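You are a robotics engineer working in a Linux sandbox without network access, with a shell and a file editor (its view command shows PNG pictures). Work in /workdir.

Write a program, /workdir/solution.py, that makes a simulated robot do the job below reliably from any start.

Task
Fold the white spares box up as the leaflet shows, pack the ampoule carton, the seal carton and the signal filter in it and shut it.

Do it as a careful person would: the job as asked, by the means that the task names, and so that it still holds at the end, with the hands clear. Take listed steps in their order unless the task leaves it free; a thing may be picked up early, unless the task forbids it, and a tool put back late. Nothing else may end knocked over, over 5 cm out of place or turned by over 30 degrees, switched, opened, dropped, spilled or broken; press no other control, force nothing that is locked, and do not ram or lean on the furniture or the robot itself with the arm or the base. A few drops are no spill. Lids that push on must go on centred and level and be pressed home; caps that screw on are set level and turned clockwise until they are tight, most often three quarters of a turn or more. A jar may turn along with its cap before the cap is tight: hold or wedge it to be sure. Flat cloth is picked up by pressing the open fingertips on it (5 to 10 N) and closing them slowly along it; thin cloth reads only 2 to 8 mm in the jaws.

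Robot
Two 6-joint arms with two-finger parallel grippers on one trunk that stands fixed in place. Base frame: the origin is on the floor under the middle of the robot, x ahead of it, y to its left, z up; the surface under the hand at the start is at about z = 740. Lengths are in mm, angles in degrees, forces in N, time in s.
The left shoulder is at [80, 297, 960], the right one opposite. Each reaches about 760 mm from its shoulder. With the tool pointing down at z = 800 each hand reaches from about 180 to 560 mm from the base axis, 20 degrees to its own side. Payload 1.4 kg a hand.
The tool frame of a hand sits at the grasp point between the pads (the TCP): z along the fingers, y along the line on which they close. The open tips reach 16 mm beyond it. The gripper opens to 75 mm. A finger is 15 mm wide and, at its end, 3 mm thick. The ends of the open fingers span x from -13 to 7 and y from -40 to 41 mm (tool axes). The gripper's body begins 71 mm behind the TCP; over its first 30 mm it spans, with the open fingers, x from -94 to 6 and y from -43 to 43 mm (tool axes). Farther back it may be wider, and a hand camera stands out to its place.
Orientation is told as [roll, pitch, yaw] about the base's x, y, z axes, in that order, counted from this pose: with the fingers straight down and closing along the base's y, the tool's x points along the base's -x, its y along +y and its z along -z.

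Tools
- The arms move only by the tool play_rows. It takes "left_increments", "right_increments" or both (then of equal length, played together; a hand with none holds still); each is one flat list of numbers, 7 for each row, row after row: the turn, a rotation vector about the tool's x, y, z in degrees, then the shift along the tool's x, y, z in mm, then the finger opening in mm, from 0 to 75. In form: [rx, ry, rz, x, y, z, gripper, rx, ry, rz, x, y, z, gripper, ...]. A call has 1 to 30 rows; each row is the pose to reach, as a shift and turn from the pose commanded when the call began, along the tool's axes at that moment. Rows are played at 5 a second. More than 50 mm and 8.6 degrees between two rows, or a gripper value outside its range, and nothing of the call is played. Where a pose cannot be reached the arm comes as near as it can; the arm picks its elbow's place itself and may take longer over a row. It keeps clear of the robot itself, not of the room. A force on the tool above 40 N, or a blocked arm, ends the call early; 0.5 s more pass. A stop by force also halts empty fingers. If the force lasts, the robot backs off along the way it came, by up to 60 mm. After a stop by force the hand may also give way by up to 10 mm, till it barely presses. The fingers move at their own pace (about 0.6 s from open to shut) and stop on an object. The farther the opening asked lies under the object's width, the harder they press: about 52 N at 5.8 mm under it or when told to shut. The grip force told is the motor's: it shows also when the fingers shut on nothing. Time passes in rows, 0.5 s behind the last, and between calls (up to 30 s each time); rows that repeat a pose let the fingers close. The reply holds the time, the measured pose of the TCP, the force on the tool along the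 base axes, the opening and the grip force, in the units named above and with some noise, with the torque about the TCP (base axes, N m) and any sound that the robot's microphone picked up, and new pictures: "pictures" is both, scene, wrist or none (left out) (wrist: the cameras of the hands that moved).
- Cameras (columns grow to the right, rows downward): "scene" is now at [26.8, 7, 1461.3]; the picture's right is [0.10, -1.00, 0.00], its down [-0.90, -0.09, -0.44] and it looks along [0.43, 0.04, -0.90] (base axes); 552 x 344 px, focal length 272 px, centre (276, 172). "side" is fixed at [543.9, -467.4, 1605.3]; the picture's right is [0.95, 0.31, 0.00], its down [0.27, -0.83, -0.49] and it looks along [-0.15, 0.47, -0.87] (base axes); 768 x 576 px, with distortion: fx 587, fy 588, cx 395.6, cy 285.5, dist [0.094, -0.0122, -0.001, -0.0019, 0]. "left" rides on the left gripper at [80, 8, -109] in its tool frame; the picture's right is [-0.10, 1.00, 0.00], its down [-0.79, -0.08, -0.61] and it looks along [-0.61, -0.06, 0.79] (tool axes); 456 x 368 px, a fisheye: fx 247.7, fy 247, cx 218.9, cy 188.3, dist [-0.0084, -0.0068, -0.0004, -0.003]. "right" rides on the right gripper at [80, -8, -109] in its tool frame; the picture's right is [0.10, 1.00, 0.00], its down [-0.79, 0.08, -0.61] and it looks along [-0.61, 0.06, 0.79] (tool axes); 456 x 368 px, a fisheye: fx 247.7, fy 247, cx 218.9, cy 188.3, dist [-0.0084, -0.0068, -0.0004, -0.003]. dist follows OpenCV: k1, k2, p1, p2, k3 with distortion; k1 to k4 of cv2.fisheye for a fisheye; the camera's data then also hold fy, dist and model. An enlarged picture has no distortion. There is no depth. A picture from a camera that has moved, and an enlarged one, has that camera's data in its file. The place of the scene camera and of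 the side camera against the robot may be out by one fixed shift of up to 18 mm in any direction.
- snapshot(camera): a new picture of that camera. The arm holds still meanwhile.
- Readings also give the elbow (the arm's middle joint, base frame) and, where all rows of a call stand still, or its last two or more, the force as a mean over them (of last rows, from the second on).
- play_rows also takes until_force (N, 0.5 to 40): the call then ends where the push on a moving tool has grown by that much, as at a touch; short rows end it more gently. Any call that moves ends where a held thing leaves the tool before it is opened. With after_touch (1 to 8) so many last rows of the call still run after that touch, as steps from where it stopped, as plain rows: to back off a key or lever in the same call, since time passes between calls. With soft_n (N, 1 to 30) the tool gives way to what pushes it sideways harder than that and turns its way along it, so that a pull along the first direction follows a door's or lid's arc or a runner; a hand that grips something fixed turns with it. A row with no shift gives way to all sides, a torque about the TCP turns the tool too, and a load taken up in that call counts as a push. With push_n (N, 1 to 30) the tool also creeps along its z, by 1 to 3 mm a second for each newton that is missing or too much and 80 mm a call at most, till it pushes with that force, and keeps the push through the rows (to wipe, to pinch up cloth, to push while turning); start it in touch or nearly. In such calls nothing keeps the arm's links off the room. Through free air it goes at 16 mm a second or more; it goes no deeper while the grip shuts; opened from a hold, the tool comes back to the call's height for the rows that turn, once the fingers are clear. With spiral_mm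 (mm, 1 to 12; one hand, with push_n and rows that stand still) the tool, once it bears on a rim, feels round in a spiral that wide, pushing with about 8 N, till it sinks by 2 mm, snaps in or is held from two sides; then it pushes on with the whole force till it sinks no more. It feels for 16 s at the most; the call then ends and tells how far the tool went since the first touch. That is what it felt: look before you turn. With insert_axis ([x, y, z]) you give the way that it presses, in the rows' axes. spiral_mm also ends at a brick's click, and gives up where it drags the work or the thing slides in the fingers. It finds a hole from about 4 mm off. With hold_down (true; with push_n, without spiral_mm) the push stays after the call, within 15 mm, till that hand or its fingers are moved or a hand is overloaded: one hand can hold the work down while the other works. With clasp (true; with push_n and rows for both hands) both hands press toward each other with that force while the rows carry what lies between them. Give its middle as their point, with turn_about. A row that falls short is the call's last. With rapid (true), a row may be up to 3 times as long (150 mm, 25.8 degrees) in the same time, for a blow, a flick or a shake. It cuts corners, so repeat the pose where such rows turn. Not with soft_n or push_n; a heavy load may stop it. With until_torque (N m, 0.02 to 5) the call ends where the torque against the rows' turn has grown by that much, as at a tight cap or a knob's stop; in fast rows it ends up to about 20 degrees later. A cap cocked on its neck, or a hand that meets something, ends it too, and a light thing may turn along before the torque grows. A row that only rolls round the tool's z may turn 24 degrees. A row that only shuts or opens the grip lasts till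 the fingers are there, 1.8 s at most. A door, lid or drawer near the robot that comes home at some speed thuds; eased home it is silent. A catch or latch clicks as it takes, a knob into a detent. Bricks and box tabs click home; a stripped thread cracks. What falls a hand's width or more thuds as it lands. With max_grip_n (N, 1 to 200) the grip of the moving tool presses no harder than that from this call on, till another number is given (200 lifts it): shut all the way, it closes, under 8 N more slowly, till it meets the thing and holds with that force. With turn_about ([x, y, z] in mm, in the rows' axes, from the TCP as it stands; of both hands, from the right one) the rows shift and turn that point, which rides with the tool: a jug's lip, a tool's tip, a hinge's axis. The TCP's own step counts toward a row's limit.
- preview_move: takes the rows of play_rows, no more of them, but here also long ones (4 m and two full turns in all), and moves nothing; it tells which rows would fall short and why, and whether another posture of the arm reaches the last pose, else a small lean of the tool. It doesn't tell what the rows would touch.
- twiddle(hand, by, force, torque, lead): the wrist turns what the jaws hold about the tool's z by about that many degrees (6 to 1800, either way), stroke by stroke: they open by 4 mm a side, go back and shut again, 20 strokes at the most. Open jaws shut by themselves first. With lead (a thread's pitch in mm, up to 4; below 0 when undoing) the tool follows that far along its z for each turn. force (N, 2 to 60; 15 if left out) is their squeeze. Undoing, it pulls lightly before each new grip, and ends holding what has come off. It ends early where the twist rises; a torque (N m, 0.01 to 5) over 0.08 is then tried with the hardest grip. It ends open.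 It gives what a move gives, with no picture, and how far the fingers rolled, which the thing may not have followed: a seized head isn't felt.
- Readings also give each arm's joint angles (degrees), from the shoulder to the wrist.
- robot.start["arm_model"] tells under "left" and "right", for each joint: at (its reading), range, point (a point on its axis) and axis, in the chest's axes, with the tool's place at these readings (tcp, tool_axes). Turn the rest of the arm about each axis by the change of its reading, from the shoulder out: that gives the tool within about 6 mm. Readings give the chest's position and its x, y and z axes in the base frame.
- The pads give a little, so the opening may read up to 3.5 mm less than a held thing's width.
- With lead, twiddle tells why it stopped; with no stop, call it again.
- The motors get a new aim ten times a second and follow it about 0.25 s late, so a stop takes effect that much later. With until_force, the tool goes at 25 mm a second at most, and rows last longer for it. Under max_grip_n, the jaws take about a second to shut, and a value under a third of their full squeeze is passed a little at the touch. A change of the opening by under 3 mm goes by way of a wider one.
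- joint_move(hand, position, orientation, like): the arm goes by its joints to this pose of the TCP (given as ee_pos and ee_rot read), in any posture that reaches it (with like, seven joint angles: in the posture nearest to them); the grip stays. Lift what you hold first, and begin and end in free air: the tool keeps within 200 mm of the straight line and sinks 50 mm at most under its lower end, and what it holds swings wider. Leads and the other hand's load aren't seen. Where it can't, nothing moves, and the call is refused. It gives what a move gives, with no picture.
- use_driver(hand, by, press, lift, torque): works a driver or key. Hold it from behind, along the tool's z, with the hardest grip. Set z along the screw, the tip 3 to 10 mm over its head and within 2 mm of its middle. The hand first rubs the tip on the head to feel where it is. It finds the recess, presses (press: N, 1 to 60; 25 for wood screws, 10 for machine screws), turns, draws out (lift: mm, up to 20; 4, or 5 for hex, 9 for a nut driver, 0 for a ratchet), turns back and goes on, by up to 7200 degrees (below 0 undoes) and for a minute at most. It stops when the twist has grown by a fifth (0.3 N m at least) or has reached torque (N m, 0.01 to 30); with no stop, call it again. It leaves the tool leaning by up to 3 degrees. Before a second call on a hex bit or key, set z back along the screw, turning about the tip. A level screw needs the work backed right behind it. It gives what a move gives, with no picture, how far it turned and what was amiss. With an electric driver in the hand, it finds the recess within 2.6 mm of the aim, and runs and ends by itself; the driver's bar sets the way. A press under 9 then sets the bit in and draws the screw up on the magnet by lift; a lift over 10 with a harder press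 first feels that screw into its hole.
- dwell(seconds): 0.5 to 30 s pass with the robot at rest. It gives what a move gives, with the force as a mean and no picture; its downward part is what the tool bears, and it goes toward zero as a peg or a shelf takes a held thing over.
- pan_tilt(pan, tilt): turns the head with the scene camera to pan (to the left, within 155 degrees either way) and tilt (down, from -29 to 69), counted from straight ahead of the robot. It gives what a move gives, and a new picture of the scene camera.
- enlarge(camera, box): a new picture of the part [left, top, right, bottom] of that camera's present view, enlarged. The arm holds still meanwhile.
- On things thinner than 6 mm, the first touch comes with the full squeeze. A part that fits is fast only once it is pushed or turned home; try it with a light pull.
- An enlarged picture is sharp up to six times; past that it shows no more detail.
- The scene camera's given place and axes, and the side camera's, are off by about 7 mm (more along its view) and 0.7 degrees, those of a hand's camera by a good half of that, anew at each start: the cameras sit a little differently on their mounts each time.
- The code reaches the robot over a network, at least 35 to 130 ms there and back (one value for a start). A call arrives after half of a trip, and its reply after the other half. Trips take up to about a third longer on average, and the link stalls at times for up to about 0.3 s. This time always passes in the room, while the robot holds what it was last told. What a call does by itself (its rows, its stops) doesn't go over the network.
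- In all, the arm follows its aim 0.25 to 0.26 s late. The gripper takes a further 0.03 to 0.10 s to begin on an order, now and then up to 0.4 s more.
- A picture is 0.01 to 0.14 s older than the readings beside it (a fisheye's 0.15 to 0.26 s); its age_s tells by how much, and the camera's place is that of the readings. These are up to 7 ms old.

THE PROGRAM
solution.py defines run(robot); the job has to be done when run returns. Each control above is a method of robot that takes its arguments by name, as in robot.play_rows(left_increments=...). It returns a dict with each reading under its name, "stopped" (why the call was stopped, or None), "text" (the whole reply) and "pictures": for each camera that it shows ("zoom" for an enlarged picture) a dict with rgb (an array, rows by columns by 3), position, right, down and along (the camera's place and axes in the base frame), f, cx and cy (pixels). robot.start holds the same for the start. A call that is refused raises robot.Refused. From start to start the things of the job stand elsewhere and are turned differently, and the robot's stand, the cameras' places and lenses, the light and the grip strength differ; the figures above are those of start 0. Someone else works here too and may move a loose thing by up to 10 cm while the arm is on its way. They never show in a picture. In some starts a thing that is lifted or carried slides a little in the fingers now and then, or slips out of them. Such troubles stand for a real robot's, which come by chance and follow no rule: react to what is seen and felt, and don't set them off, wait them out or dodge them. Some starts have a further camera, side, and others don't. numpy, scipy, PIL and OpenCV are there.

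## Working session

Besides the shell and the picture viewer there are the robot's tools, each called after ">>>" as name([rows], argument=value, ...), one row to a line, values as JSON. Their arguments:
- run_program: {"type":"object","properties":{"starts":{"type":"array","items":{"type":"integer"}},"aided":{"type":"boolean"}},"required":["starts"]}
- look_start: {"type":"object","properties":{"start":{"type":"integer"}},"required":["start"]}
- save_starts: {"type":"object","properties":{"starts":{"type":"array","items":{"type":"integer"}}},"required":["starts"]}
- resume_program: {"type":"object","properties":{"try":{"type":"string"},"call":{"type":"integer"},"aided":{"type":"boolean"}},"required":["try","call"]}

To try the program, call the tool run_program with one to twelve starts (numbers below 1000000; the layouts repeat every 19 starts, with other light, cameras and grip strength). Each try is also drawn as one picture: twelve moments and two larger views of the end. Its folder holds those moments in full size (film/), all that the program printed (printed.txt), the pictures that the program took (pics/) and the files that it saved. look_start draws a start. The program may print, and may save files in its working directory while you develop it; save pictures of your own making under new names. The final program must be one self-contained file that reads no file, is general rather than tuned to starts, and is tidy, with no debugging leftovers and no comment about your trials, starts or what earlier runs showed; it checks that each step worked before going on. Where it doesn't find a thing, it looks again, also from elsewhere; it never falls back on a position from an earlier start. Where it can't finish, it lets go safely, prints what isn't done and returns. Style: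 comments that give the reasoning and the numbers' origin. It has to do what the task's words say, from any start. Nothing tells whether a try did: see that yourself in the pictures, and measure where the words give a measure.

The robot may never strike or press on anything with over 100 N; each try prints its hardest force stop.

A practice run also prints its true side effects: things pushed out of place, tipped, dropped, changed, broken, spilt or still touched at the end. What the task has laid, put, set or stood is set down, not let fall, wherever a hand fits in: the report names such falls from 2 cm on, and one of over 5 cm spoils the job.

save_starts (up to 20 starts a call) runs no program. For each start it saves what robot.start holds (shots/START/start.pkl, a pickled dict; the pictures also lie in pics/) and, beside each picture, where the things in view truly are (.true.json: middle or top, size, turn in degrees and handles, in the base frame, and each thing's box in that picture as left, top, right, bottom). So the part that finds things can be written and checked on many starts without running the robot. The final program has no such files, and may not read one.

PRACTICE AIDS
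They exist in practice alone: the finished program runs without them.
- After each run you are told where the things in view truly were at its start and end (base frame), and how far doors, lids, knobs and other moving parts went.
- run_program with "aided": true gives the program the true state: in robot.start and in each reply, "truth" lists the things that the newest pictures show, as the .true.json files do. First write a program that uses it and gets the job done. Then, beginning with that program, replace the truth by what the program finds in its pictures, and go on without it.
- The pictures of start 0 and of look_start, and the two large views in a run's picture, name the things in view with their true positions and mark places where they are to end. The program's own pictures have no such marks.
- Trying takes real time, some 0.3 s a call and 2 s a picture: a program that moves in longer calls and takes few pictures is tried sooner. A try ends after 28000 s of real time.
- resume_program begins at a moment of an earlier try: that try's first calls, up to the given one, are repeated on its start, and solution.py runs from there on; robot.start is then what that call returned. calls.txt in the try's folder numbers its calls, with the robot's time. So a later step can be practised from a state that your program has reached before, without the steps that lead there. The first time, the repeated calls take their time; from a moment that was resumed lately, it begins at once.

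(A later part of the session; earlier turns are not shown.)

```bash
cd /workdir && cat src/arm.py | sed -n '1,159p;190,334p'
```

```text
# ---------------------------------------------------------------- the arms
JOINTS = [0, 1, 3, 4, 5, 6]                         # the third of the seven readings is no joint
STIFFNESS = np.array([80.0, 80, 80, 12, 10, 10])    # N m/rad, from pressing on the table: command against reading
FLEX = np.array([0.03, 0.03, 0.05, 0.45, 0.5, 0.45])  # degrees per N m that a joint bends without its motor reading it
TIP = np.array([0.0, 0.0, 16.0])                    # the fingers' end, in the tool frame
# What is unknown of an arm, and by how much: joint zeros, further flex under its own weight, shift and turn of its
# foot, shift and turn of its camera.
UNKNOWN = np.array([1, 1.5, 1, 4, 4, 4] + [0.01, 0.05, 0.1, 0.3, 0.4, 0.01] + [25, 25, 10, 0.5, 1.2, 1] + [4] * 3 + [0.5] * 3)
WORK = np.array([370.0, 0.0, TABLE])                # the foot's turn is counted about the middle of the work


@dataclass
class Pose:
    """Where a hand truly is to be, and the force that it is to exert there at the tool point `at`."""
    p: np.ndarray
    R: np.ndarray
    gap: float
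    push: np.ndarray = field(default_factory=lambda: np.zeros(3))
    at: np.ndarray = field(default_factory=lambda: TIP)

    def but(self, **changes):
        return replace(self, **changes)

    def raised(self, height):
        return replace(self, p=self.p + height * UP, push=np.zeros(3))

    def toward(self, other, t):
        """Part of the way to another pose. The fingers go at once: they take small steps badly."""
        return Pose(self.p + t * (other.p - self.p), rv(t * to_rv(other.R @ self.R.T)) @ self.R, other.gap,
                    self.push + t * (other.push - self.push), self.at + t * (other.at - self.at))


def touching(point, R, gap, at=TIP, push=(0, 0, 0)):
    """The pose that has the tool point `at` on this point."""
    at = np.array(at, float)
    return Pose(point - R @ at, R, gap, np.array(push, float), at)


def finger_points(gap, side):
    """Corners of one finger in the tool frame: 3 mm thick at its end, widening toward the gripper's body."""
    return np.array([(x, side * (gap / 2 + y), z) for x, y, z in [
        (6, 0, 16), (6, 3.5, 16), (-7, 0, 16), (-7, 3.5, 16), (6, 0, -70), (6, 24, -70), (-94, 0, -60), (-94, 22, -70)]])


def block(xs, ys, zs):
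    return np.array([(x, y, z) for x in xs for y in ys for z in zs], float)


BODY = block((6, -94), (-63, 63), (-71, -160))      # as wide as the robot's own guard takes it to be
JAWS = block((6, -70), (-57, 57), (-20, -71))       # likewise
LENS = block((65, 95), (-23, 23), (-94, -124))
HAND = np.r_[BODY, JAWS, LENS]
PLATFORM = block((-200, 165), (-400, 400), (840,))      # the top of the robot's platform, from where its guard stops a hand


class Arm:
    """One arm: its kinematics, its errors as the hand camera shows them, its readings and its aim."""

    def __init__(self, name, start):
        model, chest = start['arm_model'][name], np.array(start['chest position'])
        self.name, self.side = name, 1 if name == 'left' else -1
        self.q0, self.limits = np.array(model['at'])[JOINTS], np.array(model['range'])[JOINTS]
        self.points = np.array(model['point'])[JOINTS] + chest
        self.axes = np.array([unit(model['axis'][j]) for j in JOINTS])
        self.p0, self.R0 = model['tcp'] + chest, Rot.from_matrix(np.array(model['tool_axes']).T).as_matrix()
        self.skew = [np.cross(np.eye(3), axis) for axis in self.axes]
        # The arm lies in an upright plane; there its links are complex numbers (outward + i upward), the hand pointing down.
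        centre = self.points[5] + self.axes[5] * ((self.points[4] - self.points[5]) @ self.axes[5])
        plane = np.cross(self.axes[1], UP) + 1j * UP
        self.wrist, self.shoulder = (centre - self.p0) @ self.R0, (self.points[1] - self.points[0]) @ plane
        self.links = np.diff(np.r_[self.points[1:4], [centre]] @ plane) * [1, 1, -1j / np.exp(1j * np.angle(self.R0[:, 2] @ plane))]
        self.sense = np.sign([self.axes[0] @ UP, 1, 1, 1, self.axes[4] @ plane.real, self.axes[5] @ self.R0[:, 2]])
        self.zero = np.zeros(6)
        self.zero = self.q0 - self.solve(self.p0, self.R0)[0]
        self.error = np.zeros(len(UNKNOWN))
        self.read(start)
        self.sent = self.told                       # the commanded pose, in the robot's own reckoning
        self.goal, self.trim, self.in_step = Pose(self.p, self.R, 75), np.zeros(3), False
        view = View(start['pictures'][name])
        self.mount = (view.p - self.told[0]) @ self.told[1], self.told[1].T @ view.R

    def chain(self, q):
        """The tool's place and axes, and each joint's point and axis, at these joint angles."""
        R, t, points, axes = np.eye(3), np.zeros(3), [], []
        for K, axis, point, d in zip(self.skew, self.axes, self.points, np.radians(q - self.q0)):
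            points.append(R @ point + t)
            axes.append(R @ axis)
            Q = np.eye(3) + np.sin(d) * K + (1 - np.cos(d)) * K @ K
            t, R = t + R @ (point - Q @ point), R @ Q
        return R @ self.p0 + t, R @ self.R0, np.array(points), np.array(axes)

    def solve(self, p, R):
        """Joint angles for a pose, and by how much (mm) the wrist is within the reach of upper arm and forearm."""
        upper, fore, last = self.links
        wrist = p + R @ self.wrist - self.points[0]
        bearing = np.arctan2(wrist[1], wrist[0])
        out, across = np.array([np.cos(bearing), np.sin(bearing), 0]), np.array([-np.sin(bearing), np.cos(bearing), 0])
        pitch = np.arctan2(-R[:, 2] @ out, -R[2, 2])
        span = wrist @ out + 1j * wrist[2] - self.shoulder - last * np.exp(-1j * pitch)
        inner = np.arccos(np.clip((abs(span) ** 2 - abs(upper) ** 2 - abs(fore) ** 2) / (2 * abs(upper * fore)), -1, 1))
        elbow = inner + np.angle(fore / upper)
        shoulder = np.angle((upper + fore * np.exp(-1j * elbow)) / span)
        hinge = np.sin(pitch) * UP - np.cos(pitch) * out
        q = [bearing, shoulder, elbow, pitch - shoulder - elbow, np.arcsin(R[:, 2] @ across), np.arctan2(-hinge @ R[:, 1], hinge @ R[:, 0])]
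        return self.sense * np.degrees(q) + self.zero, abs(upper) + abs(fore) - abs(span)

    def torques(self, q, force, at):
        """What a force on the tool point `at` does to the joints, and what the arm's own weight does (N m)."""
        p, R, points, axes = self.chain(q)
        masses = [(1, (points[1] + points[2]) / 2, 15), (2, (points[2] + points[3]) / 2, 12), (3, points[4], 6),
                  (5, p + R @ [-30, 0, -100], 9)]   # last joint that bears it, place, weight in N: rough guesses do
        weight = sum(-cross(axes, place - points)[:, 2] * newtons * (np.arange(6) <= last) for last, place, newtons in masses)
        return cross(axes, p + R @ at - points) @ force / 1000, weight / 1000

    def truly(self, q, load, weight, error):
        """The tool's true pose at these readings."""
        p, R, _, _ = self.chain(q + error[:6] + error[6:12] * weight + FLEX * (weight + load))
        turn = rv(error[15:18])
        return WORK + turn @ (p - WORK) + error[12:15], turn @ R

    def camera(self, p, R, error):
        return p + R @ (self.mount[0] + error[18:21]), R @ rv(error[21:24]) @ self.mount[1]

    def joints(self, pose):
        """The joint command that brings about a pose and its push, and the reach that is left."""
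        turn = rv(self.error[15:18])
        p = WORK + turn.T @ (pose.p - WORK - self.error[12:15])
        q, spare = self.solve(p, turn.T @ pose.R)
        load, weight = self.torques(q, -pose.push, pose.at)
        return q - self.error[:6] - self.error[6:12] * weight - FLEX * (weight + load) - np.degrees(load / STIFFNESS), spare

    def command(self, pose):
        """The pose to ask for, in the robot's own reckoning."""
        q = np.clip(self.joints(pose.but(p=pose.p + self.trim))[0], *(self.limits + [2, -2]).T)
        return Pose(*self.chain(q)[:2], pose.gap)

    def eased(self, pose):
        """High up or far out the hand cannot point straight down. This leans it outward, as far as it must."""
        axis = unit(np.cross(pose.p - self.points[0], UP))
        for lean in range(0, 40, 4):
            leaning = pose.but(R=rv(lean * axis) @ pose.R)
            q, spare = self.joints(leaning)
            if q[3] < self.limits[3, 1] - 6 and spare > 5:
                return leaning
        return pose

    def ways(self, start, end, count):
        """So many poses on the line from one to another. The hand turns as its joints would, so that the wrist never has to pass its stop."""
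        (q0, _), (q1, _) = self.joints(start), self.joints(end)
        return [start.toward(end, t).but(R=self.truly(q0 + t * (q1 - q0), 0, 0, self.error)[1]) for t in np.arange(1, count + 1) / (count + 1)]

    def read(self, reply):
        key = self.name + '_'
        self.told = np.array(reply[key + 'ee_pos']), Rot.from_euler('xyz', reply[key + 'ee_rot'], degrees=True).as_matrix() @ DOWN
        self.q = self.solve(*self.told)[0]
        self.force, self.gap, self.grip = np.array(reply[key + 'contact_force']), reply[key + 'finger_gap'], reply[key + 'grasp_force']
        self.load, self.weight = self.torques(self.q, self.force, np.zeros(3))
class Rig:
    """The robot, moved by true poses."""

    def __init__(self, robot):
        self.robot, self.clicks = robot, 0
        self.arms = [Arm(name, robot.start) for name in ('left', 'right')]

    def call(self, control, **arguments):
        try:
            reply = getattr(self.robot, control)(**arguments)
        except self.robot.Refused as refusal:
            raise Trouble('%s was refused: %s' % (control, refusal))
        self.clicks += sum(line.count('click') for line in reply['text'].splitlines() if line.startswith('heard'))
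        if 'clock' in reply:
            for arm in self.arms:
                arm.read(reply)
        return reply

    def other(self, arm):
        return self.arms[arm is self.arms[0]]

    def play(self, paths, laden=False, **options):
        """Play a row for each pose, of one arm or of both together. Tells whether the rows ran to their end."""
        count = max(map(len, paths.values()))
        ahead = {arm: [arm.command(pose) for pose in path + path[-1:] * (count - len(path))] for arm, path in paths.items()}
        for arm, path in paths.items():
            arm.goal = path[-1]
        slips = 0
        while all(ahead.values()):
            ahead = self.in_rows(ahead)
            arguments, played = {}, 30
            for arm, rows in ahead.items():
                p, R = arm.sent
                arguments[arm.name + '_increments'] = [float(x) for row in rows[:30] for x in (*to_rv(R.T @ row.R), *(row.p - p) @ R, row.gap)]
                arm.sent = rows[:30][-1].p, rows[:30][-1].R
            reply = self.call('play_rows', **arguments, **options)
            if reply['stopped'] or 'out of reach' in reply['text']:
                short = max(np.linalg.norm(arm.sent[0] - arm.told[0]) for arm in ahead)
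                upset = self.arms if reply['stopped'] else list(ahead)      # a stop also takes the other hand's push away
                for arm in upset:
                    arm.sent, arm.in_step = arm.told, False
                # Card that only brushes both pads counts as held, and its going stops the call. The rest is then played on.
                slip = re.search(r'row (\d+).*left the tool', reply['text'])
                if slip and slips < 4 and not laden:
                    played, slips, count = int(slip[1]) - 1, slips + 1, max(map(len, ahead.values()))
                    ahead = {arm: ahead.get(arm) or [arm.command(arm.goal)] * count for arm in self.arms}
                elif reply['stopped'] or short > 12:
                    for arm in upset:
                        arm.goal = Pose(arm.p, arm.R, arm.goal.gap)
                    return False
            ahead = {arm: rows[played:] for arm, rows in ahead.items()}
        return True

    @staticmethod
    def in_rows(commands):
        """The same commands with more between them where need be: a row may be 50 mm and 8.6 degrees long."""
        rows = {arm: [] for arm in commands}
        for step in zip(*commands.values()):
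            starts = [rows[arm][-1] if rows[arm] else Pose(*arm.sent, 0) for arm in commands]
            parts = 1 + int(max(max(np.linalg.norm(b.p - a.p) / 49, np.linalg.norm(to_rv(b.R @ a.R.T)) / 8.5) for a, b in zip(starts, step)))
            for arm, a, b in zip(commands, starts, step):
                rows[arm] += [a.toward(b, (k + 1) / parts) for k in range(parts)]
        return rows

    @staticmethod
    def line(start, *poses, speed=120, spin=40):
        """Rows, five a second, that go through these poses at this speed (mm/s) and spin (degrees/s)."""
        rows = []
        for a, b in zip((start,) + poses, poses):
            count = int(max(np.linalg.norm(b.p - a.p) / speed, np.linalg.norm(to_rv(b.R @ a.R.T)) / spin) * 5 - 1e-6) + 1
            rows += [a.toward(b, (k + 1) / count) for k in range(count)]
        return rows

    def go(self, arm, *poses, speed=120, spin=40, **options):
        return self.play({arm: self.line(arm.goal, *poses, speed=speed, spin=spin)}, **options)

    def must(self, arm, *poses, **options):
        if not self.go(arm, *poses, **options):
            raise Trouble('the %s hand was stopped on its way' % arm.name)

    def together(self, goals, speed, spin=15):
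        """Both hands, each to its pose, so that they arrive at the same time."""
        count = max(len(self.line(arm.goal, pose, speed=speed, spin=spin)) for arm, pose in goals.items())
        if not self.play({arm: [arm.goal.toward(pose, (k + 1) / count) for k in range(count)] for arm, pose in goals.items()}):
            raise Trouble('the hands were stopped on their way')

    def insist(self, goals):
        """The same, and then lower the aims till the hands are as low as they should be, with up to 14 N more."""
        for _ in range(5):
            self.together(goals, 30)
            high = {arm: (arm.point(pose.at) - pose.p - pose.R @ pose.at)[2] for arm, pose in goals.items()}
            if max(high.values()) < 2.5:
                break
            for arm in goals:
                arm.trim[2] = max(arm.trim[2] - np.clip(high[arm], -4, 10), -30)

    def settle(self, arm):
        """Friction leaves the hand a millimetre or three short; aim that much farther from now on."""
        arm.trim = arm.trim + np.clip(arm.goal.p - arm.p, -4, 4)

    def travel(self, arm, pose, height, again=True):
        """Up to a clear height, across, and down to a pose in free air."""
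        arm.trim = np.zeros(3)
        start, end = [arm.eased(end.raised(max(0, height - end.p[2]))) for end in (arm.goal, pose)]
        rows = self.line(arm.goal, start, speed=200)
        if not arm.in_step:     # after a stop the commanded pose is unknown, and only a joint move sets it anew
            self.play({arm: rows})
            log('  resync', arm.name, arm.sent[0] - arm.told[0])  # DEV
            arm.sent, rows = arm.told, []
            with suppress(Trouble):
                self.call('joint_move', hand=arm.name, position=arm.told[0].tolist(), like=np.insert(arm.q, 2, 0).tolist(),
                          orientation=Rot.from_matrix(arm.told[1] @ DOWN).as_euler('xyz', degrees=True).tolist())
                arm.in_step = True
        rows += self.line(start, *map(arm.eased, arm.ways(start, end, 3)), end, speed=230, spin=42) + self.line(end, pose, speed=200)
        if not self.play({arm: rows}):
            if not again or np.linalg.norm(arm.p - pose.p) > 30:
                raise Trouble('the %s hand was stopped on its way' % arm.name)
            self.travel(arm, pose, 0, again=False)      # it is all but there

    def cover(self, view, arm, margin):
        """Mark what an arm hides in a view."""
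        for side in (-1, 1):
            view.hide(arm.point(finger_points(arm.gap, side)), margin)
        view.hide(arm.point(block((6, -30, -94), (-46, 46), (-71, -100))), margin)
        if np.linalg.norm(view.p - arm.point(arm.mount[0])) > 30:
            view.hide(arm.point(np.r_[LENS, block((0, -75), (-30, 30), (-100, -200))]), margin)
            points = arm.chain(arm.q)[2]
            for a, b in zip(points[1:4], points[2:5]):
                view.hide(np.r_[a + block(*[(-50, 50)] * 3), b + block(*[(-50, 50)] * 3)], margin)

    def hand_view(self, arm, doubt, margin=5):
        """A picture of a hand's camera, placed by the calibrated arm."""
        view = View(self.call('snapshot', camera=arm.name)['pictures'][arm.name], doubt)
        view.p, view.R = arm.camera(arm.p, arm.R, arm.error)
        return self.covered(view, margin)

    def covered(self, view, margin):
        if view.fisheye is None:
            view.hide(PLATFORM, 4)
        for arm in self.arms:
            self.cover(view, arm, margin)
        return view

    def rest(self):
        self.call('dwell', seconds=0.5)     # a fisheye's picture is up to a quarter of a second old
```

```bash
cd /workdir && cat src/find.py
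```

```text
# ---------------------------------------------------------------- finding things in the scene picture
GRID = 3.0       # mm per cell of the table's map
MAP = np.dstack(np.meshgrid(np.arange(60, 800, GRID), np.arange(-680, 680, GRID), [TABLE], indexing='ij')).reshape(-1, 454, 3)


def logs(view):
    """The picture as logarithms, which take the light's level out: brightness, blue against red, green against red."""
    r, g, b = np.log(view.rgb.astype(np.float32) + 4).transpose(2, 0, 1)
    return np.dstack([(r + g + b) / 3, b - r, g - r])


def table_map(view):
    """The same laid out on the table, and where it shows."""
    pixel = view.project(MAP + CARD * UP)
    shown = view.shows(pixel.reshape(-1, 2)).reshape(MAP.shape[:2])
    return *sample(cv2.GaussianBlur(logs(view), (0, 0), 0.7), pixel).transpose(2, 0, 1), shown


def stencil(outlines, yaw):
    """Outlines (mm), turned and drawn at the map's scale about the middle of a square."""
    shape = np.zeros((201, 201), np.uint8)
    for outline in outlines:
        cells = np.array(outline) @ rv([0, 0, yaw])[:2, :2].T / GRID + 100
        cv2.fillPoly(shape, [np.round(cells[:, ::-1]).astype(np.int32)], 1)
    return shape


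def best_match(image, plus, minus):
    """Where on the map the mean under one stencil most exceeds that under another, and by how much."""
    padded = cv2.copyMakeBorder(image.astype(np.float32), *[100] * 4, cv2.BORDER_CONSTANT, value=0)
    score = cv2.matchTemplate(padded, (plus / plus.sum() - minus / minus.sum()).astype(np.float32), cv2.TM_CCORR)
    return score.max(), MAP[np.unravel_index(score.argmax(), score.shape)]


def whiteness(view):
    """On the map: 0.5 for white card, -0.5 for the table, 0 where it is hidden."""
    bright, blue, _, shown = table_map(view)
    middle = shown & (abs(MAP[..., 1]) < 450) & (MAP[..., 0] > 230) & (MAP[..., 0] < 520)   # table and blank, little else
    dull, full = np.percentile((bright + blue)[middle], [30, 85])
    return np.where(shown, np.clip((bright + blue - dull) / (full - dull), 0, 1) - 0.5, 0)


def blank_guesses(view):
    """Places of the flat blank, best first: white within its outline and not white just outside."""
    white, guesses = whiteness(view), []
    for yaw in range(0, 360, 3):
        shape = stencil([np.subtract(outline, [0, 70]) for _, _, _, outline in PANELS.values()], yaw)
        score, p = best_match(white, shape, cv2.dilate(shape, np.ones((11, 11), np.uint8)) - shape)
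        guesses.append((score, Box(*(p - rv([0, 0, yaw]) @ [0, 70, 0])[:2], yaw)))
    peaks = [g for k, g in enumerate(guesses) if g[0] >= max(guesses[k - 1][0], guesses[(k + 1) % len(guesses)][0])]
    return [box for _, box in sorted(peaks, key=lambda g: -g[0])[:4]]


def find_blank(view):
    """The flat blank in a scene picture, or None. The camera's pose is corrected by it."""
    p, R = view.p, view.R
    for box in blank_guesses(view):
        view.p, view.R = p, R
        fit([view], box, place=(30, 5), reaches=(6, 5, 4, 3, 2, 2))
        shown, due = support(view, box, reach=0.5)
        if due > 200 and shown > 0.8 * due:
            return box
    view.p, view.R = p, R
    return None


def rectangle(x0, x1, y0, y1):
    return [(x0, y0), (x1, y0), (x1, y1), (x0, y1)]


class Surroundings:
    """The table, as far as it shows, and the leaflet: an A3 card that leans back by 26 degrees."""

    def __init__(self, view, box):
        _, blue, green, shown = table_map(view)
        covered = inside(cv2.convexHull(box.edges()[:, :2].astype(np.float32))[:, 0], MAP[..., :2].reshape(-1, 2)).reshape(shown.shape)
        # The wood is redder than the card in any light; wall, floor and leaflet are not.
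        brown = shown & (blue < np.median(blue[covered & shown]) - 0.2) & (green < np.median(green[covered & shown]) - 0.09)
        brown = cv2.morphologyEx(brown.astype(np.uint8), cv2.MORPH_OPEN, np.ones((7, 7), np.uint8)).astype(bool)
        labels = cv2.connectedComponents((brown | covered).astype(np.uint8))[1]
        # The robot's platform may hide the near edge, but there is table under the blank's middle part.
        self.table = cv2.convexHull(np.r_[MAP[brown & (labels == labels[covered][0])], box.footing()][:, :2].astype(np.float32))
        # The leaflet's foot: no wood beyond it, wood before it and to both sides.
        known = shown & ~cv2.dilate(covered.astype(np.uint8), np.ones((3, 3), np.uint8)).astype(bool)
        bare = (0.5 - brown) * known * (MAP[..., 0] > box.o[0])
        card, wood = [rectangle(0, 40, -210, 210)], [rectangle(-24, -3, -210, 210), rectangle(-24, 40, 222, 260), rectangle(-24, 40, -260, -222)]
        matches = [(*best_match(bare, stencil(card, yaw), stencil(wood, yaw)), yaw) for yaw in range(-30, 31)]
        score, self.foot, yaw = max(matches, key=lambda match: match[0])
        self.R = rv([0, 0, yaw])
        if DEBUG: print(score)  # DEV
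        if score < 0.6:
            raise Trouble('the leaflet was not found')

    def on_table(self, p):
        """How far a point lies within the table's edge."""
        return cv2.pointPolygonTest(self.table, (float(p[0]), float(p[1])), True)

    def off_leaflet(self, points):
        """How far the nearest of these points is from the leaflet."""
        depth, across, height = ((points - self.foot) @ self.R).T
        return np.max([height * sin(26) - depth * cos(26), abs(across) - 210, height - 265], 0).min()


# Length and width, in the order of packing. All three are 20 mm high.
ITEMS = {'ampoule carton': (92, 48), 'seal carton': (62, 42), 'signal filter': (94, 30)}
ITEM_HEIGHT = 20.0


@dataclass
class Item:
    name: str
    p: np.ndarray       # its middle
    yaw: float          # of its length
    height: float = ITEM_HEIGHT     # or its width, if it has fallen on its side

    def outline(self, more=0.0):
        """Points round its top, with room for the fingers at its long sides if more is given."""
        length, width = ITEMS[self.name]
        around = [(x, y) for x in (-1, -0.5, 0, 0.5, 1) for y in (-1, 0, 1)]
        points = [(x * length / 2, y * (width / 2 + more * (abs(x) < 0.6)), self.height / 2) for x, y in around]
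        return self.p + np.array(points) @ rv(UP * self.yaw).T


def item_colour(name, bright, blue, green):
    """How much of an item's colour there is; 0 is about half way from the table to it.

    Blue against red is about 0 for white and black, -0.45 for the table, 0.85 for the blue carton and -1.3 for the orange.
    """
    if name == 'ampoule carton':
        return blue - 0.3
    if name == 'seal carton':
        return np.minimum(-0.8 - blue, 2 * (-0.38 - green))
    return np.min([np.percentile(bright, 65) - 0.45 - bright, 2 * (blue + 0.22), 0.7 - blue], 0)     # a shadow is dark too, but brown


def item_guesses(view, name, around):
    """Where the table has most of an item's colour. Its coloured rim is only a pixel wide here, too little for a fit."""
    *colours, shown = table_map(view)
    score = cv2.GaussianBlur(((item_colour(name, *colours) + 0.1).clip(0) * shown).astype(np.float32), (0, 0), 15 / GRID)
    peaks = np.argwhere((score == cv2.dilate(score, np.ones((31, 31), np.uint8))) & (score > 0.01))
    places = [MAP[i, j] for i, j in sorted(peaks, key=lambda ij: -score[ij[0], ij[1]])]
    return [p for p in places if around.on_table(p) > -10 and around.off_leaflet(p[None]) > 0][:3]


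def item_shape(view, name, contour, height):
    """The item whose outline is most like this patch of the picture, and by how much (mm) they differ."""
    ways, yaws, z = np.arange(0, 180, 5), np.arange(0, 180.0)[:, None], TABLE + height / 2
    normals = np.column_stack([cos(ways), sin(ways)])
    # A carton's label leaves only a rim of its colour; of the filter only the black body, 70 mm long, counts.
    (length, width), contour = ((70, 30), contour) if name == 'signal filter' else (ITEMS[name], cv2.convexHull(contour)[:, 0])
    width, rounding = (width, 21) if height == ITEM_HEIGHT else (ITEM_HEIGHT, 15)
    outline = view.on_level(contour, z)
    corner, sight = outline[:, :2].min(0) - 5, outline.mean(0) - view.p
    if not 30 < np.ptp(outline, axis=0).max() < 150:
        return np.inf, None
    # Rounding the patch off takes away the filter's two sockets, which are dark in some lights and bright in others.
    patch = cv2.fillPoly(np.zeros((160, 160), np.uint8), [np.round(outline[:, :2] - corner).astype(np.int32)], 1)
    patch = cv2.morphologyEx(patch, cv2.MORPH_OPEN, cv2.getStructuringElement(cv2.MORPH_ELLIPSE, (rounding, rounding)))
    if not patch.any():
        return np.inf, None
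    # Seen askew, a block looks like its footprint smeared along the line of sight. Compare the widths in all directions.
    reach = (np.argwhere(patch)[:, ::-1] + corner) @ normals.T
    middle = np.linalg.lstsq(normals, (reach.max(0) + reach.min(0)) / 2, rcond=None)[0]
    footprint, fits = rounding + (length - rounding) * abs(cos(ways - yaws)) + (width - rounding) * abs(sin(ways - yaws)), []
    for lost in (0, 0.6):       # so much of its sides may mirror the table and not show
        smear = sight[:2] * height / sight[2]
        misses = np.ptp(reach, axis=0) - (1 - lost) * abs(normals @ smear) - footprint
        best = misses.std(1).argmin()
        fits.append((np.hypot(misses[best].std(), misses[best].mean() / 2) + lost, Item(name, np.r_[middle + lost * smear / 2, z], yaws[best, 0], height)))
    return min(fits, key=lambda pair: pair[0])


def find_item(view, name, around, items={}, fallen=False):
    """The patch on the table that has an item's colour and outline, or None. `items` tells where all were last seen.

    Several shades are tried, as lights differ, and several bridges (pixels) over the breaks that labels and letters make.
    """
    colour = item_colour(name, *cv2.GaussianBlur(logs(view), (0, 0), 0.8).transpose(2, 0, 1))
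    found = []
    for least, bridge in product((-0.12, 0, 0.12, 0.25, 0.4), (3, 13, 29)):
        mask = cv2.morphologyEx((colour > least).astype(np.uint8), cv2.MORPH_CLOSE, np.ones((bridge, bridge), np.uint8))
        contours = [c[:, 0] for c in cv2.findContours(mask, cv2.RETR_LIST, cv2.CHAIN_APPROX_NONE)[0] if len(c) > 40 and view.shows(c[:, 0]).mean() > 0.5]
        found += [item_shape(view, name, c, height) for c in contours for height in (ITEM_HEIGHT, ITEMS[name][1])[:1 + fallen]]

    def moved(item):
        return np.linalg.norm(item.p - items.get(name, item).p)

    def possible(item):
        """The robot's platform is as black as the filter, and in a dim light so is the blue carton."""
        return (moved(item) < 120 and item.p[0] > PLATFORM[-1, 0] + 25 and around.on_table(item.p) > -60 and around.off_leaflet(item.p[None]) > 0
                and view.shows(view.project(item.p + 8 * grid((1, 1), (1, 1), (0, 1)))).all()
                and all(np.linalg.norm(item.p - other.p) > 20 for other in items.values() if other.name != name))

    found = [(miss + moved(item) / 30, item) for miss, item in found if miss < 5 and possible(item)]
    if DEBUG: print('      ', name, [(round(m, 1), *i.p[:2].round()) for m, i in found])  # DEV
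    return min(found, key=lambda pair: pair[0])[1] if found else None
DEBUG = False  # DEV
```

```bash
cd /workdir && cat src/move.py
```

```text
# ---------------------------------------------------------------- moving the box and the items about
HOME = (365.0, -70.0)       # of the base, with the lid to the left: here both hands reach both ends of the blank
SIDES = ['side-', 'side+']


class Mover(Sight):
    def attempt(self, action, done, loose={}, tries=4):
        """Repeat an action till it has worked. After trouble the hands stand clear and the box is found anew."""
        reason = 'it did not come out right'
        for failures in range(tries):
            if done():
                return
            self.wary = min(8 * failures, 16)
            try:
                action()
            except Trouble as trouble:
                reason = str(trouble)
                log('TROUBLE', reason, T())  # DEV
                self.stand_clear()
                self.search(loose)
        if not done():
            raise Trouble(reason)

    def press(self, arm, pose):
        """Set the fingertips down and then take up the pose's push."""
        self.fly(arm, pose.raised(15))
        self.rig.must(arm, *[pose.but(push=part * pose.push) for part in (0, 0, 0.3, 0.65, 1)], speed=60)

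    def release(self, arm):
        self.rig.must(arm, arm.goal.raised(3), arm.goal.raised(90))

    def slide(self, arm, start, end):
        """Press on a thing and draw it along: the pads grip it better (0.55) than the table does (0.35)."""
        self.press(arm, start)
        drag = 0.35 * abs(start.push[2]) * unit(end.p - start.p)
        self.rig.must(arm, start.but(push=start.push + drag), end.but(push=end.push + drag), end, speed=60)
        self.release(arm)

    def roomiest(self, poses, options, least=-np.inf, enough=30):
        """Of the options, the first whose poses have enough room, or else the one with most, and that room."""
        choice = None
        for option in options:
            room = enough
            for arm, pose in poses(*option):
                room = min(room, self.room(arm, pose))
                if room <= least:
                    break
            else:
                least, choice = room, option
                if room >= enough:
                    break
        return choice, least

    # -- the box
    def fits(self, box):
        """By how much (mm) the box would be on the table and clear of the leaflet and the loose items."""
        edges = box.edges()[::2]
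        corners = [self.around.on_table(p) + 10 for p in box.footing()]
        return min(self.around.off_leaflet(edges), *corners, *[apart(edges, item.outline()) for item in self.items.values()])

    def arrange(self, poses, options=((),), at_home=False):
        """Bring the box to where the hands have room for poses(box, *option), and return that option."""
        slides = 0
        for _ in range(5):
            option, room = self.roomiest(partial(poses, self.box), options)
            fine = room > self.wary and self.fits(self.box) > -5
            # Only a box with a side to hold it by can be turned, and only if a hand has room at that side.
            turnable, flip = any(self.box.angle[side] > 70 for side in SIDES) and slides < 2, self.box.flip
            origin = Box(HOME[0], flip * HOME[1], 90 - 90 * flip, self.box.angle) if turnable else self.box
            if fine and (not at_home or self.box.distance(origin) < 45):
                return option
            moves = grid((90, 10), (90, 15), (15 * turnable, 7.5))
            costs = 0.08 * np.linalg.norm(moves * [1, 1, 4], axis=1)        # in mm of room; a degree is worth 4 mm
            score, target, enough = -np.inf, None, 15 + self.wary
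            for cost, move in sorted(zip(costs, map(tuple, moves))):
                if score + cost >= enough:
                    break
                box = origin.moved(*move)
                room = min(enough, self.fits(box) + self.wary)
                if room > score + cost:
                    room = min(room, self.roomiest(partial(poses, box), options, score + cost, enough)[1])
                    if room > score + cost + 1e-6:
                        score, target = room - cost, box
            log('arrange', option and [getattr(o, 'name', o) for o in option], 'fine', fine, 'fits %.0f' % self.fits(self.box), 'target', target.o[:2], target.yaw, 'score %.0f' % score)  # DEV
            if self.box.distance(target) < (30 if fine else 8):
                return option
            slides += not self.move_box(target)
        option, room = self.roomiest(partial(poses, self.box), options)
        if room < -10:
            raise Trouble('the box could not be brought within reach')
        return option

    def move_box(self, target):
        """Draw the box to another place: by a side if one stands, else by pressing on the base. Tells whether by a side."""
        def by_side(box, side, v, turned):
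            return Pose(box(101.5 * np.sign(PANELS[side][1][0]), v, 38), tool_axes(-UP, turned * box.R[:, 1]), 45)

        def by_base(box, u):
            return touching(box(u, 40, CARD), DOWN, 75, push=-12 * UP)

        rig, ends = self.rig, (self.box, target)
        sides = [side for side in SIDES if self.box.angle[side] > 70]
        way, room = self.roomiest(lambda arm, *how: [(arm, by_side(box, *how).raised(up)) for box in ends for up in (0, 50)],
                                  list(product(rig.arms, sides, (20, -20), (-1, 1))))
        if room < -3:
            way, room = self.roomiest(lambda arm, u: [(arm, by_base(box, u)) for box in ends], list(product(rig.arms, (0, -40, 40))))
        arm, *how = way
        log('move_box', arm.name, how, 'room %.0f' % room)  # DEV
        self.watch(rig.other(arm), max(ends, key=lambda box: -arm.side * box.o[1])(0, 20, 0))
        if len(how) == 1:
            self.slide(arm, *[by_base(box, *how).but(p=by_base(self.box, *how).p + box.o - self.box.o) for box in ends])
            target = self.box.moved(*(target.o - self.box.o)[:2], 0)
        else:
            self.fly(arm, by_side(self.box, *how).raised(50))
            self.look(arm)
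            start, end = by_side(self.box, *how), by_side(target, *how)
            rig.must(arm, start, start.but(gap=0))
            rig.must(arm, end.but(gap=0).raised(2), end.but(gap=0), speed=80, spin=20)
            rig.must(arm, end, end, end.raised(70))
            target.angle[how[0]] = np.clip(target.angle[how[0]], 80, 91)      # the pads have drawn it upright
        self.box = target
        self.look(arm)
        return len(how) > 1

    # -- the items
    def packed(self, item, clear=-5):
        """Whether an item lies between the box's walls, this far from those that wings and flap come down along."""
        u, v, _ = self.box.local(item.outline()).T
        return self.box.angle['front'] > 70 and abs(u).max() < 100 - clear and -73 + clear < v.min() and v.max() < 83

    def others(self, name):
        return [item.outline() for item in self.items.values() if item.name != name]

    @staticmethod
    def grip_of(item, turned, gap=75):
        """The hand over an item's middle, closing on its long sides, the tips 4 mm above what it lies on."""
        return Pose(item.p + (20 - item.height / 2) * UP, tool_axes(-UP, turned * np.array([cos(item.yaw), sin(item.yaw), 0])), gap)

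    def draw_near(self, item):
        """An item that upright fingers have no room at is drawn to a better place by leaning ones.

        They press on a carton's top. The filter holds to the table better than to them, so they rake it from behind.
        """
        def drawing(arm, tilt, p):
            """Under a hand that leans by over 40 degrees the camera would meet things, so there it is turned aside."""
            out = unit((item.p - arm.points[0]) * [1, 1, 0])
            aside = arm.side * np.cross(UP, out)
            R = tool_axes(sin(tilt) * out - cos(tilt) * UP, -out if tilt <= 40 else aside)
            if not raked(tilt):
                return touching(p + item.height / 2 * UP, R, 0, push=-7 * UP)
            behind = ((item.outline() - item.p) @ out).max() + 8 + 18 * sin(tilt)
            return touching(p + behind * out + (8 - item.height / 2) * UP, R, 0.5 * np.ptp(item.outline() @ aside) * (tilt <= 40))

        def raked(tilt):
            return item.name == 'signal filter' and tilt > 0

        (arm, tilt), room = self.roomiest(lambda arm, tilt: [(arm, drawing(arm, tilt, item.p).raised(up)) for up in (0, 40)],
                                          [(arm, tilt) for tilt in (*range(10, 66, 5), 0, -10, -20) for arm in self.rig.arms], enough=15)
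        log('draw_near', item.name, arm.name, tilt, 'room %.0f' % room)  # DEV
        if room < -20:
            raise Trouble('the %s is out of reach' % item.name)
        self.park(self.rig.other(arm))
        self.fly(arm, drawing(arm, tilt, item.p).but(gap=75).raised(45))
        before, item = item, self.spot(arm, item.name) or self.locate(item.name)
        if np.linalg.norm(item.p - before.p) > 20:      # it has been moved, and the way to reach it has to be chosen anew
            return

        def merit(p):
            there = replace(item, p=p)
            swept = np.r_[item.outline(), there.outline()]
            clear = [apart(swept, thing) for thing in self.others(item.name) + [self.box.edges()]]
            reach = self.roomiest(lambda turned: [(arm, self.grip_of(there, turned).raised(60))], [(1,), (-1,)])[1]
            return (min(*clear, self.around.off_leaflet(there.outline()), 15) + min(reach, self.around.on_table(p) - 50, self.room(arm, drawing(arm, tilt, p)), 30)
                    - 0.03 * np.linalg.norm(p - item.p))

        # Off a rake it would slip sideways, unless that is drawn nearly straight back.
        home = unit((arm.points[0] - item.p) * [1, 1, 0])
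        goal = max((item.p + rv(turn * UP) @ home * (far + 120) for turn, far in grid((25, 12.5) if raked(tilt) else (180, 12), (90, 15))), key=merit)
        self.slide(arm, drawing(arm, tilt, item.p), drawing(arm, tilt, goal + 20 * raked(tilt) * unit(goal - item.p)))      # it trails the tips
        self.items[item.name] = replace(item, p=goal)
        self.locate(item.name)

    def carry(self, arm, name, pose):
        """Bring a held item to a pose, round the leaflet's corner and nowhere higher than it must be. Tells whether it got there."""
        ways, bulk = arm.ways(arm.goal, pose, 11), np.r_[HAND, grid((50, 25), (35, 35), (0, 1))]
        for way in ways:
            while self.around.off_leaflet(way.p + bulk @ way.R.T) < 15:
                way.p = way.p - 10 * self.around.R[:, 0]
        legs = [(ends, self.top_between(ends[0].p, ends[1].p, but=name)) for ends in zip([arm.goal] + ways, ways + [pose])]
        path = [arm.eased(end.but(gap=0).raised(top + 35 - end.p[2])) for ends, top in legs for end in ends]        # 15 mm of air under it
        return self.rig.go(arm, *path, pose, speed=110, laden=True)

    def transfer(self, name, places):
        """Take an item up and set it down at the first of these places that the hand has room for."""
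        rig, item, width = self.rig, self.items[name], ITEMS[name][1]

        def at(thing):
            return lambda arm, turned: [(arm, self.grip_of(thing, turned).raised(up)) for up in (0, 60)]

        for _ in range(3):      # till the hand is over it: it may have been moved
            grips = [way for way in product(rig.arms, (1, -1)) if self.roomiest(at(item), [way])[1] > 0]
            options = [(*way, place, turned) for place in places for way in grips for turned in (1, -1)]
            way, room = self.roomiest(lambda arm, first, place, second: at(item)(arm, first) + at(place)(arm, second), options, enough=6)
            if room < -6:
                return self.draw_near(item)
            arm, first, place, second = way
            self.park(rig.other(arm))
            self.fly(arm, self.grip_of(item, first).raised(60))
            before, item = item, self.spot(arm, name) or (item if self.packed(item) else None)     # in the box the hand shades it
            if item is None:
                raise Trouble('the %s is not where it was' % name)
            item.yaw = before.yaw + (item.yaw - before.yaw + 90) % 180 - 90
            if np.linalg.norm(item.p - before.p) < 20 and abs(item.yaw - before.yaw) < 20:
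                break
        free = all(apart(item.outline(48 - width / 2), thing) > 0 for thing in self.others(name)) and not self.packed(item)
        grip = self.grip_of(item, first, 75 if free else width + 22)
        rig.must(arm, grip.raised(25), grip.raised(12), speed=80)
        rig.settle(arm)
        rig.must(arm, grip, grip, speed=50)
        rig.must(arm, grip.but(gap=0), grip.but(gap=0), max_grip_n=30)
        hand(self, 'grip ' + name, arm)  # DEV
        if not ITEM_HEIGHT - 5 < arm.gap < width + 5:
            raise Trouble('the %s was missed' % name)
        held, down = arm.gap, self.grip_of(place, second, 0).raised(-2)      # a little too low, so that the soft arm touches down
        arm.trim = np.zeros(3)
        if not self.carry(arm, name, down.raised(12)) and arm.gap > held - 8:       # it must not be let go up here
            place, down = item, grip.but(gap=0).raised(-2)
            rig.travel(arm, down.raised(12), self.top_between(arm.p, down.p, but=name) + 35)
        if arm.gap < held - 8:
            self.fallen.add(name)
            item.p[:2] = arm.p[:2]
            raise Trouble('the %s slipped out' % name)
        rig.settle(arm)
        rig.must(arm, down, down, speed=40)
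        hand(self, 'down ' + name, arm)  # DEV
        self.items[name] = place
        opened = down.but(gap=held + 10)
        rig.must(arm, opened, opened, opened.raised(60), opened.raised(65).but(gap=75), opened.raised(65).but(gap=75), max_grip_n=200)
        if self.spot(arm, name) is None:
            self.locate(name)

    def bring(self, name, places, done):
        """Move an item till done(item) holds. After trouble, a slip above all, it is looked for anew."""
        for _ in range(8):
            if done(self.items[name]):
                return
            try:
                self.transfer(name, places())
            except Trouble as trouble:
                log('TROUBLE', trouble, T())  # DEV
                self.stand_clear()
                self.search({})
                self.locate(name)
        if not done(self.items[name]):
            raise Trouble('the %s could not be moved' % name)

    def clear_table(self):
        """Lay the items aside that the blank or a hand would sweep over: from 255 mm before the base to 370 behind it.

        As far as there is room they all go before it. From behind they would have to be carried high over the raised lid.
        """
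        flip, z = self.box.flip, TABLE + ITEM_HEIGHT / 2

        def aside(end, item, margin=0):
            return (end * (flip * item.outline()[:, 1] - HOME[1])).min() > margin + (370 if end > 0 else 255)

        def free(arm, spots):
            return [spot for spot in spots if all(apart(spot.outline(18), thing) > 12 for thing in self.others(spot.name))
                    and min(map(self.around.on_table, spot.outline())) > 25
                    and self.roomiest(lambda turned: [(arm, self.grip_of(spot, turned).raised(up)) for up in (0, 60)], [(1,), (-1,)], 6)[0]]

        def places(name, end):
            """Those next to the robot first, so that room is left. The last are on the blank, where one hand can pass an item to the other."""
            arm, item = self.rig.arms[end * flip < 0], self.items[name]
            spots = [Item(name, np.array([x, arm.side * y, z]), yaw) for x in range(270, 531, 20) for y in range(365, 566, 20) for yaw in (90, 0)]
            spots = free(arm, [spot for spot in spots if aside(end, spot, 12) and apart(spot.outline(20), self.box.edges()) > 20])
            spots.sort(key=lambda spot: spot.outline()[:, 0].max() + 0.3 * np.linalg.norm(spot.p - item.p))
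            return spots and spots + free(arm, [Item(name, np.array([x, 0, z + CARD]), yaw) for x in (350, 380, 320, 410) for yaw in (0, 90)])

        for name in ITEMS:
            self.locate(name)
        # A far one is drawn through the near ones' places.
        for name in sorted(ITEMS, key=lambda name: (flip * self.items[name].p[1] > 0, self.items[name].p[0])):
            end = -1 if aside(-1, self.items[name]) or places(name, -1) else 1
            self.bring(name, partial(places, name, end), partial(aside, end))
```

```bash
cd /workdir && cat src/fold.py
```

```text
# ---------------------------------------------------------------- folding a panel that lies on the table
def panel_length(name):
    _, at, way, outline = PANELS[name]
    return max(np.dot(np.subtract(corner, at), way) for corner in outline)


class Astride:
    """Poses of a hand that stands astride a crease: one fingertip on the parent panel, the other beyond the panel."""

    def __init__(self, box, name, along, turned):
        _, at, way, _ = PANELS[name]
        self.inward = -box.R @ [*way, 0]
        self.normal = box.R[:, 2]
        self.axis = np.cross(self.normal, self.inward)
        self.crease = box(*at, 0) + along * self.axis
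        self.upright = tool_axes(-self.normal, turned * self.axis)
        self.inner = np.sign(self.upright[:, 1] @ self.inward)

    def pose(self, place, height, lean, gap, press=0, shove=0, share=0, outer=False, twist=0):
        """The inner fingertip's back (or the outer one's pad) at this distance inside the crease and this height.

        The hand leans inward, presses down and shoves inward; `share` of that goes through the outer fingertip.
        """
        at = [0, self.inner * (-gap / 2 if outer else gap / 2 + 3), 16]
        R = rv(twist * self.normal) @ rv(lean * self.axis) @ self.upright
        pose = touching(self.crease + place * self.inward + height * self.normal, R, gap, at, shove * self.inward - press * UP)
        return pose.but(at=np.array([0, self.inner * (gap / 2 + 1.5) * (1 - 2 * share), 16]))

    def measured(self, arm, outer=False):
        d = arm.point([0, self.inner * (-arm.gap / 2 if outer else arm.gap / 2 + 3), 16]) - self.crease
        return d @ self.inward, d @ self.normal, np.degrees(np.arcsin(-arm.R[:, 2] @ self.inward))


def squeeze_gap(length, place, lean, angle):
    """The gap at which the outer finger holds a panel at this angle, the inner fingertip's back standing at `place`."""
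    inner = place * cos(lean) - 3 * sin(lean) - 3
    if angle - lean < 90:       # the pad bears on the panel's edge
        return inner + length * cos(angle - lean) + 1.5 * sin(lean) + 1.5 * sin(angle - lean)
    return ((place - 3 * cos(lean)) * sin(angle) + 3 * sin(lean) * cos(angle) + 1.5 * cos(angle) + 1.5) / sin(angle - lean)


class Creaser(Mover):
    def land(self, arm, astride, place, lean, press, share=0):
        """Set the open hand down, the inner fingertip at this place. Tells where it got to."""
        rig = self.rig
        rig.must(arm, astride.pose(place, 14, lean, 75), astride.pose(place, 9, lean, 75), speed=60)
        rig.settle(arm)
        rig.must(arm, astride.pose(place, CARD, lean, 75), astride.pose(place, CARD, lean, 75, 6, 0, share),
                 astride.pose(place, CARD, lean, 75, press, 3, share), speed=40)
        arm.trim = np.zeros(3)
        state(self, 'land %.1f' % place, arm, astride, self.name)  # DEV
        return astride.measured(arm)[0]

    def pinch(self, arm, astride, name, squeeze):
        """Land astride a low panel and close on its edge, by steps so that the jaws do not strike it."""
        length, now = panel_length(name), self.box.angle[name]
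        # At -2.3 degrees the outer fingertip is on the table while the inner one is on the card.
        lean, share = (-2.5, 0.4) if now < 5 else (-1, 0)
        place = self.land(arm, astride, (67.5 if now < 3 else 70.5) - length * cos(now), lean, 26, share)
        # A step ends at most 4 mm past the edge; with more, the limit on the squeeze makes it waver and the edge slips.
        # The outer fingertip sticks to the table with up to 7 N as if it had met the edge; twisting the hand a little frees it.
        twists = (6, 0, -6, 0) if share else (0.1, -0.1, 0)
        for step in range(6):
            gap = min(71.5, squeeze_gap(length, place, lean, now) + 2) - 3.2 * step
            self.rig.play({arm: [astride.pose(place, CARD, lean, gap, 26, 3, 0.8 * share, twist=t) for t in twists]}, max_grip_n=squeeze)
            state(self, ' shut %.1f' % gap, arm, astride, name)  # DEV
            if arm.grip > (5 if step else 8.5):
                return place, lean
        if now < 30:        # a steeper panel gives way instead
            raise Trouble('the jaws found no edge')
        return place, lean

    def prise(self, arm, astride, name, firmness):
        """Raise a panel that lies flat or nearly so: pinch its edge against the parent panel and lean the hand over.

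        The edge meets the pad too squarely to slide on it, so friction lifts it, and the fingers only keep hold of it.
        """
        length, now = panel_length(name), self.box.angle[name]
        place, first = self.pinch(arm, astride, name, 15)
        depth = length * sin(now - first) - place * sin(first)
        leans = np.linspace(first, 29, 23)
        gaps = np.array([squeeze_gap(length, place, lean, lean + np.degrees(np.arcsin((depth + place * sin(lean)) / length))) for lean in leans])
        # The jaws keep ahead of the edge, the less so the more the press itself, acting askew, closes them.
        gaps = np.minimum.accumulate(np.minimum(arm.gap + gaps - gaps[0] - firmness * np.interp(leans, [0, 12, 30], [2.8, 2.2, 1]), arm.goal.gap))
        if not self.rig.play({arm: [astride.pose(place, CARD, lean, gap, 28 - lean / 5, 5) for lean, gap in zip(leans[1:], gaps[1:])]}):
            raise Trouble('the pinch was stopped')
        state(self, ' roll %.1f' % arm.goal.gap, arm, astride, name)  # DEV

    def coax(self, arm, astride, name):
        """Raise a panel that stands a little: pinch it and twist the hand to and fro about the inner fingertip.

        While the pad slides along the edge, friction no longer keeps the edge from climbing it.
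        """
        length, now = panel_length(name), self.box.angle[name]
        place, lean = self.pinch(arm, astride, name, 12)
        upright = arm.gap - length * (cos(now) - cos(85))
        for _ in range(8):
            gap = max(upright - 3, arm.gap - (7 if arm.grip > 5 else 10))
            rows = [astride.pose(place, CARD, lean, arm.gap, 25, 3, twist=13 * t).but(gap=gap) for t in (0.5, 1, 0.5, 0, -0.5, -1, -0.5, 0)]
            if not self.rig.play({arm: rows}):
                raise Trouble('the pinch was stopped')
            state(self, ' twist %.1f' % gap, arm, astride, name)  # DEV
            if arm.gap < upright:
                break

    def let_go(self, arm, astride):
        """Open by steps with the inner fingertip still down, so that the spring of the card cannot throw the blank."""
        place, _, lean = astride.measured(arm)
        opening = [astride.pose(place, CARD, lean, min(75, arm.gap + more), press) for more, press in ((8, 16), (20, 14), (35, 12), (75, 8))]
        self.rig.play({arm: opening + self.rig.line(opening[-1], astride.pose(place, CARD, 8, 75, 8), astride.pose(place, 12, 4, 75))},
                      max_grip_n=200)

    def fold_on(self, arm, astride, name, angle):
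        """Fold a panel that is already raised farther, to this angle if it goes."""
        rig, length, now = self.rig, panel_length(name), self.box.angle[name]
        place = self.land(arm, astride, min(length + 8, 74 - length * cos(now) - 1.5 * sin(now)), 1, 22)
        poses = [arm.goal]
        for fold in np.arange(now, angle + 0.5):
            # From 120 degrees on the outer fingertip rides on the panel, at three quarters of its length.
            ridden = np.degrees(np.arctan2(0.75 * length * sin(fold), place - 3 + 0.75 * length * cos(fold)))
            lean = min(np.clip((fold - 80) * 0.65, 2, 33), ridden)
            gap = max(0, squeeze_gap(length, place, lean, fold) - 1.5)
            pose = astride.pose(place, CARD, lean, gap, 24 - lean / 5, np.interp(fold, [now, now + 30, 140], [2, 5, 3]),
                                np.interp(fold, [70, 130, 170], [0, 0.35, 0.85]))
            if gap < poses[-1].gap - 3.2:
                poses.append(pose)
        rows = rig.line(*poses, pose.but(gap=poses[-1].gap), spin=30)
        if not rig.play({arm: rows + rows[-1:] * 3}, max_grip_n=30):
            raise Trouble('the fold was stopped')
        if name in SIDES:       # their ears keep them from being folded far, but a crease also sets with time
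            rig.call('dwell', seconds=12)
        state(self, ' fold %.0f gap %.1f' % (angle, arm.goal.gap), arm, astride, name)  # DEV

    def crease_options(self, name):
        """Which hand, where along the crease, and which way round. The hand on that end of the box comes first."""
        alongs = {'side': (0, -35, 35, -55, 55), 'wing': (0, -15, 15), 'flap': (0,)}[name[:4]]
        arms = self.rig.arms[::self.box.flip][::-1 if name in SIDES else 1]
        return [(name, arm, along, turned) for arm in arms for along in alongs for turned in (1, -1)]

    @staticmethod
    def crease_poses(box, name, arm, along, turned):
        astride, length = Astride(box, name, along, turned), panel_length(name)
        yield arm, astride.pose(length + 5, CARD, 33, 5, 17, 3, 0.6)
        yield arm, astride.pose(66 - length, CARD, -2.5, 75, 25, 3, 0.4)
        yield arm, astride.pose(66 - length, CARD, 29, 55, 22, 5)
        for twist in (-13, 13):
            yield arm, astride.pose(74 - length, CARD, -1, 65, 25, 3, twist=twist)
        yield arm, astride.pose(15, 55, 0, 75)

    def unknown(self, name):
        """The creases that folding this one may change. When a side is folded far over, the base bends its ears outward."""
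        ears = [end + ' ear' + name[-1] for end in ('front', 'back') if name in SIDES and self.box.angle[name] >= 36]
        return {name: (0, 110)} | dict.fromkeys(ears, (-51, 0))

    @staticmethod
    def least(name, rest):
        """What will do in the end. A side's ears may keep it from being folded far enough, but it is drawn upright with them later."""
        return rest - (7 if name in SIDES else 3)

    def crease(self, name, rest):
        """Fold a flat panel over so far that it springs back to rest at this angle: it keeps 0.6 of what exceeds 15 degrees."""
        over, options, option, idle, enough = 15 + rest / 0.6, self.crease_options(name), None, 0, rest - 3
        self.name = name  # DEV
        for _ in range(20):
            if self.box.angle[name] > enough:
                break
            # The pinches make the blank wander.
            if option is None or self.roomiest(partial(self.crease_poses, self.box), [option])[1] < -4 or self.fits(self.box) < -12:
                option = _, arm, along, turned = self.arrange(self.crease_poses, options)
                log('crease', name, arm.name, along, turned, 'room %.0f' % self.roomiest(partial(self.crease_poses, self.box), [option])[1])  # DEV
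                astride = Astride(self.box, name, along, turned)
                self.watch(self.rig.other(arm), astride.crease)
                self.fly(arm, astride.pose(15, 55, 0, 75))
                self.look(arm)
            now, astride = self.box.angle[name], Astride(self.box, name, along, turned)
            try:
                # Where a try brought nothing, the next goes another way about it.
                if now < (8 if idle % 2 else 13) or 13 <= now < 25 and idle % 2:
                    self.prise(arm, astride, name, (1, 0.65, 1.3)[idle % 3])
                elif now < 36:
                    self.coax(arm, astride, name)
                else:
                    self.fold_on(arm, astride, name, over)
                self.let_go(arm, astride)
            except Trouble:
                log('trouble')  # DEV
                self.withdraw(arm)
                option, self.wary = None, min(self.wary + 3, 16)
            self.look(arm, self.unknown(name))
            idle = idle + 1 if self.box.angle[name] < min(now + 2.5, 36) else 0
            if idle % 4 == 3 and len(options) > 2:
                options, option = [other for other in options if other[1:] != (arm, along, turned)], None
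            if now >= 0.7 * rest:
                over = min(165 if name in SIDES else 175, over + (rest - self.box.angle[name]) / 0.6)
                enough = max(enough - 1, self.least(name, rest))

    def creases(self, names, rest):
        for name in names:
            self.attempt(partial(self.crease, name, rest), lambda: self.box.angle[name] > self.least(name, rest), {name: (0, 110)}, tries=4)
```

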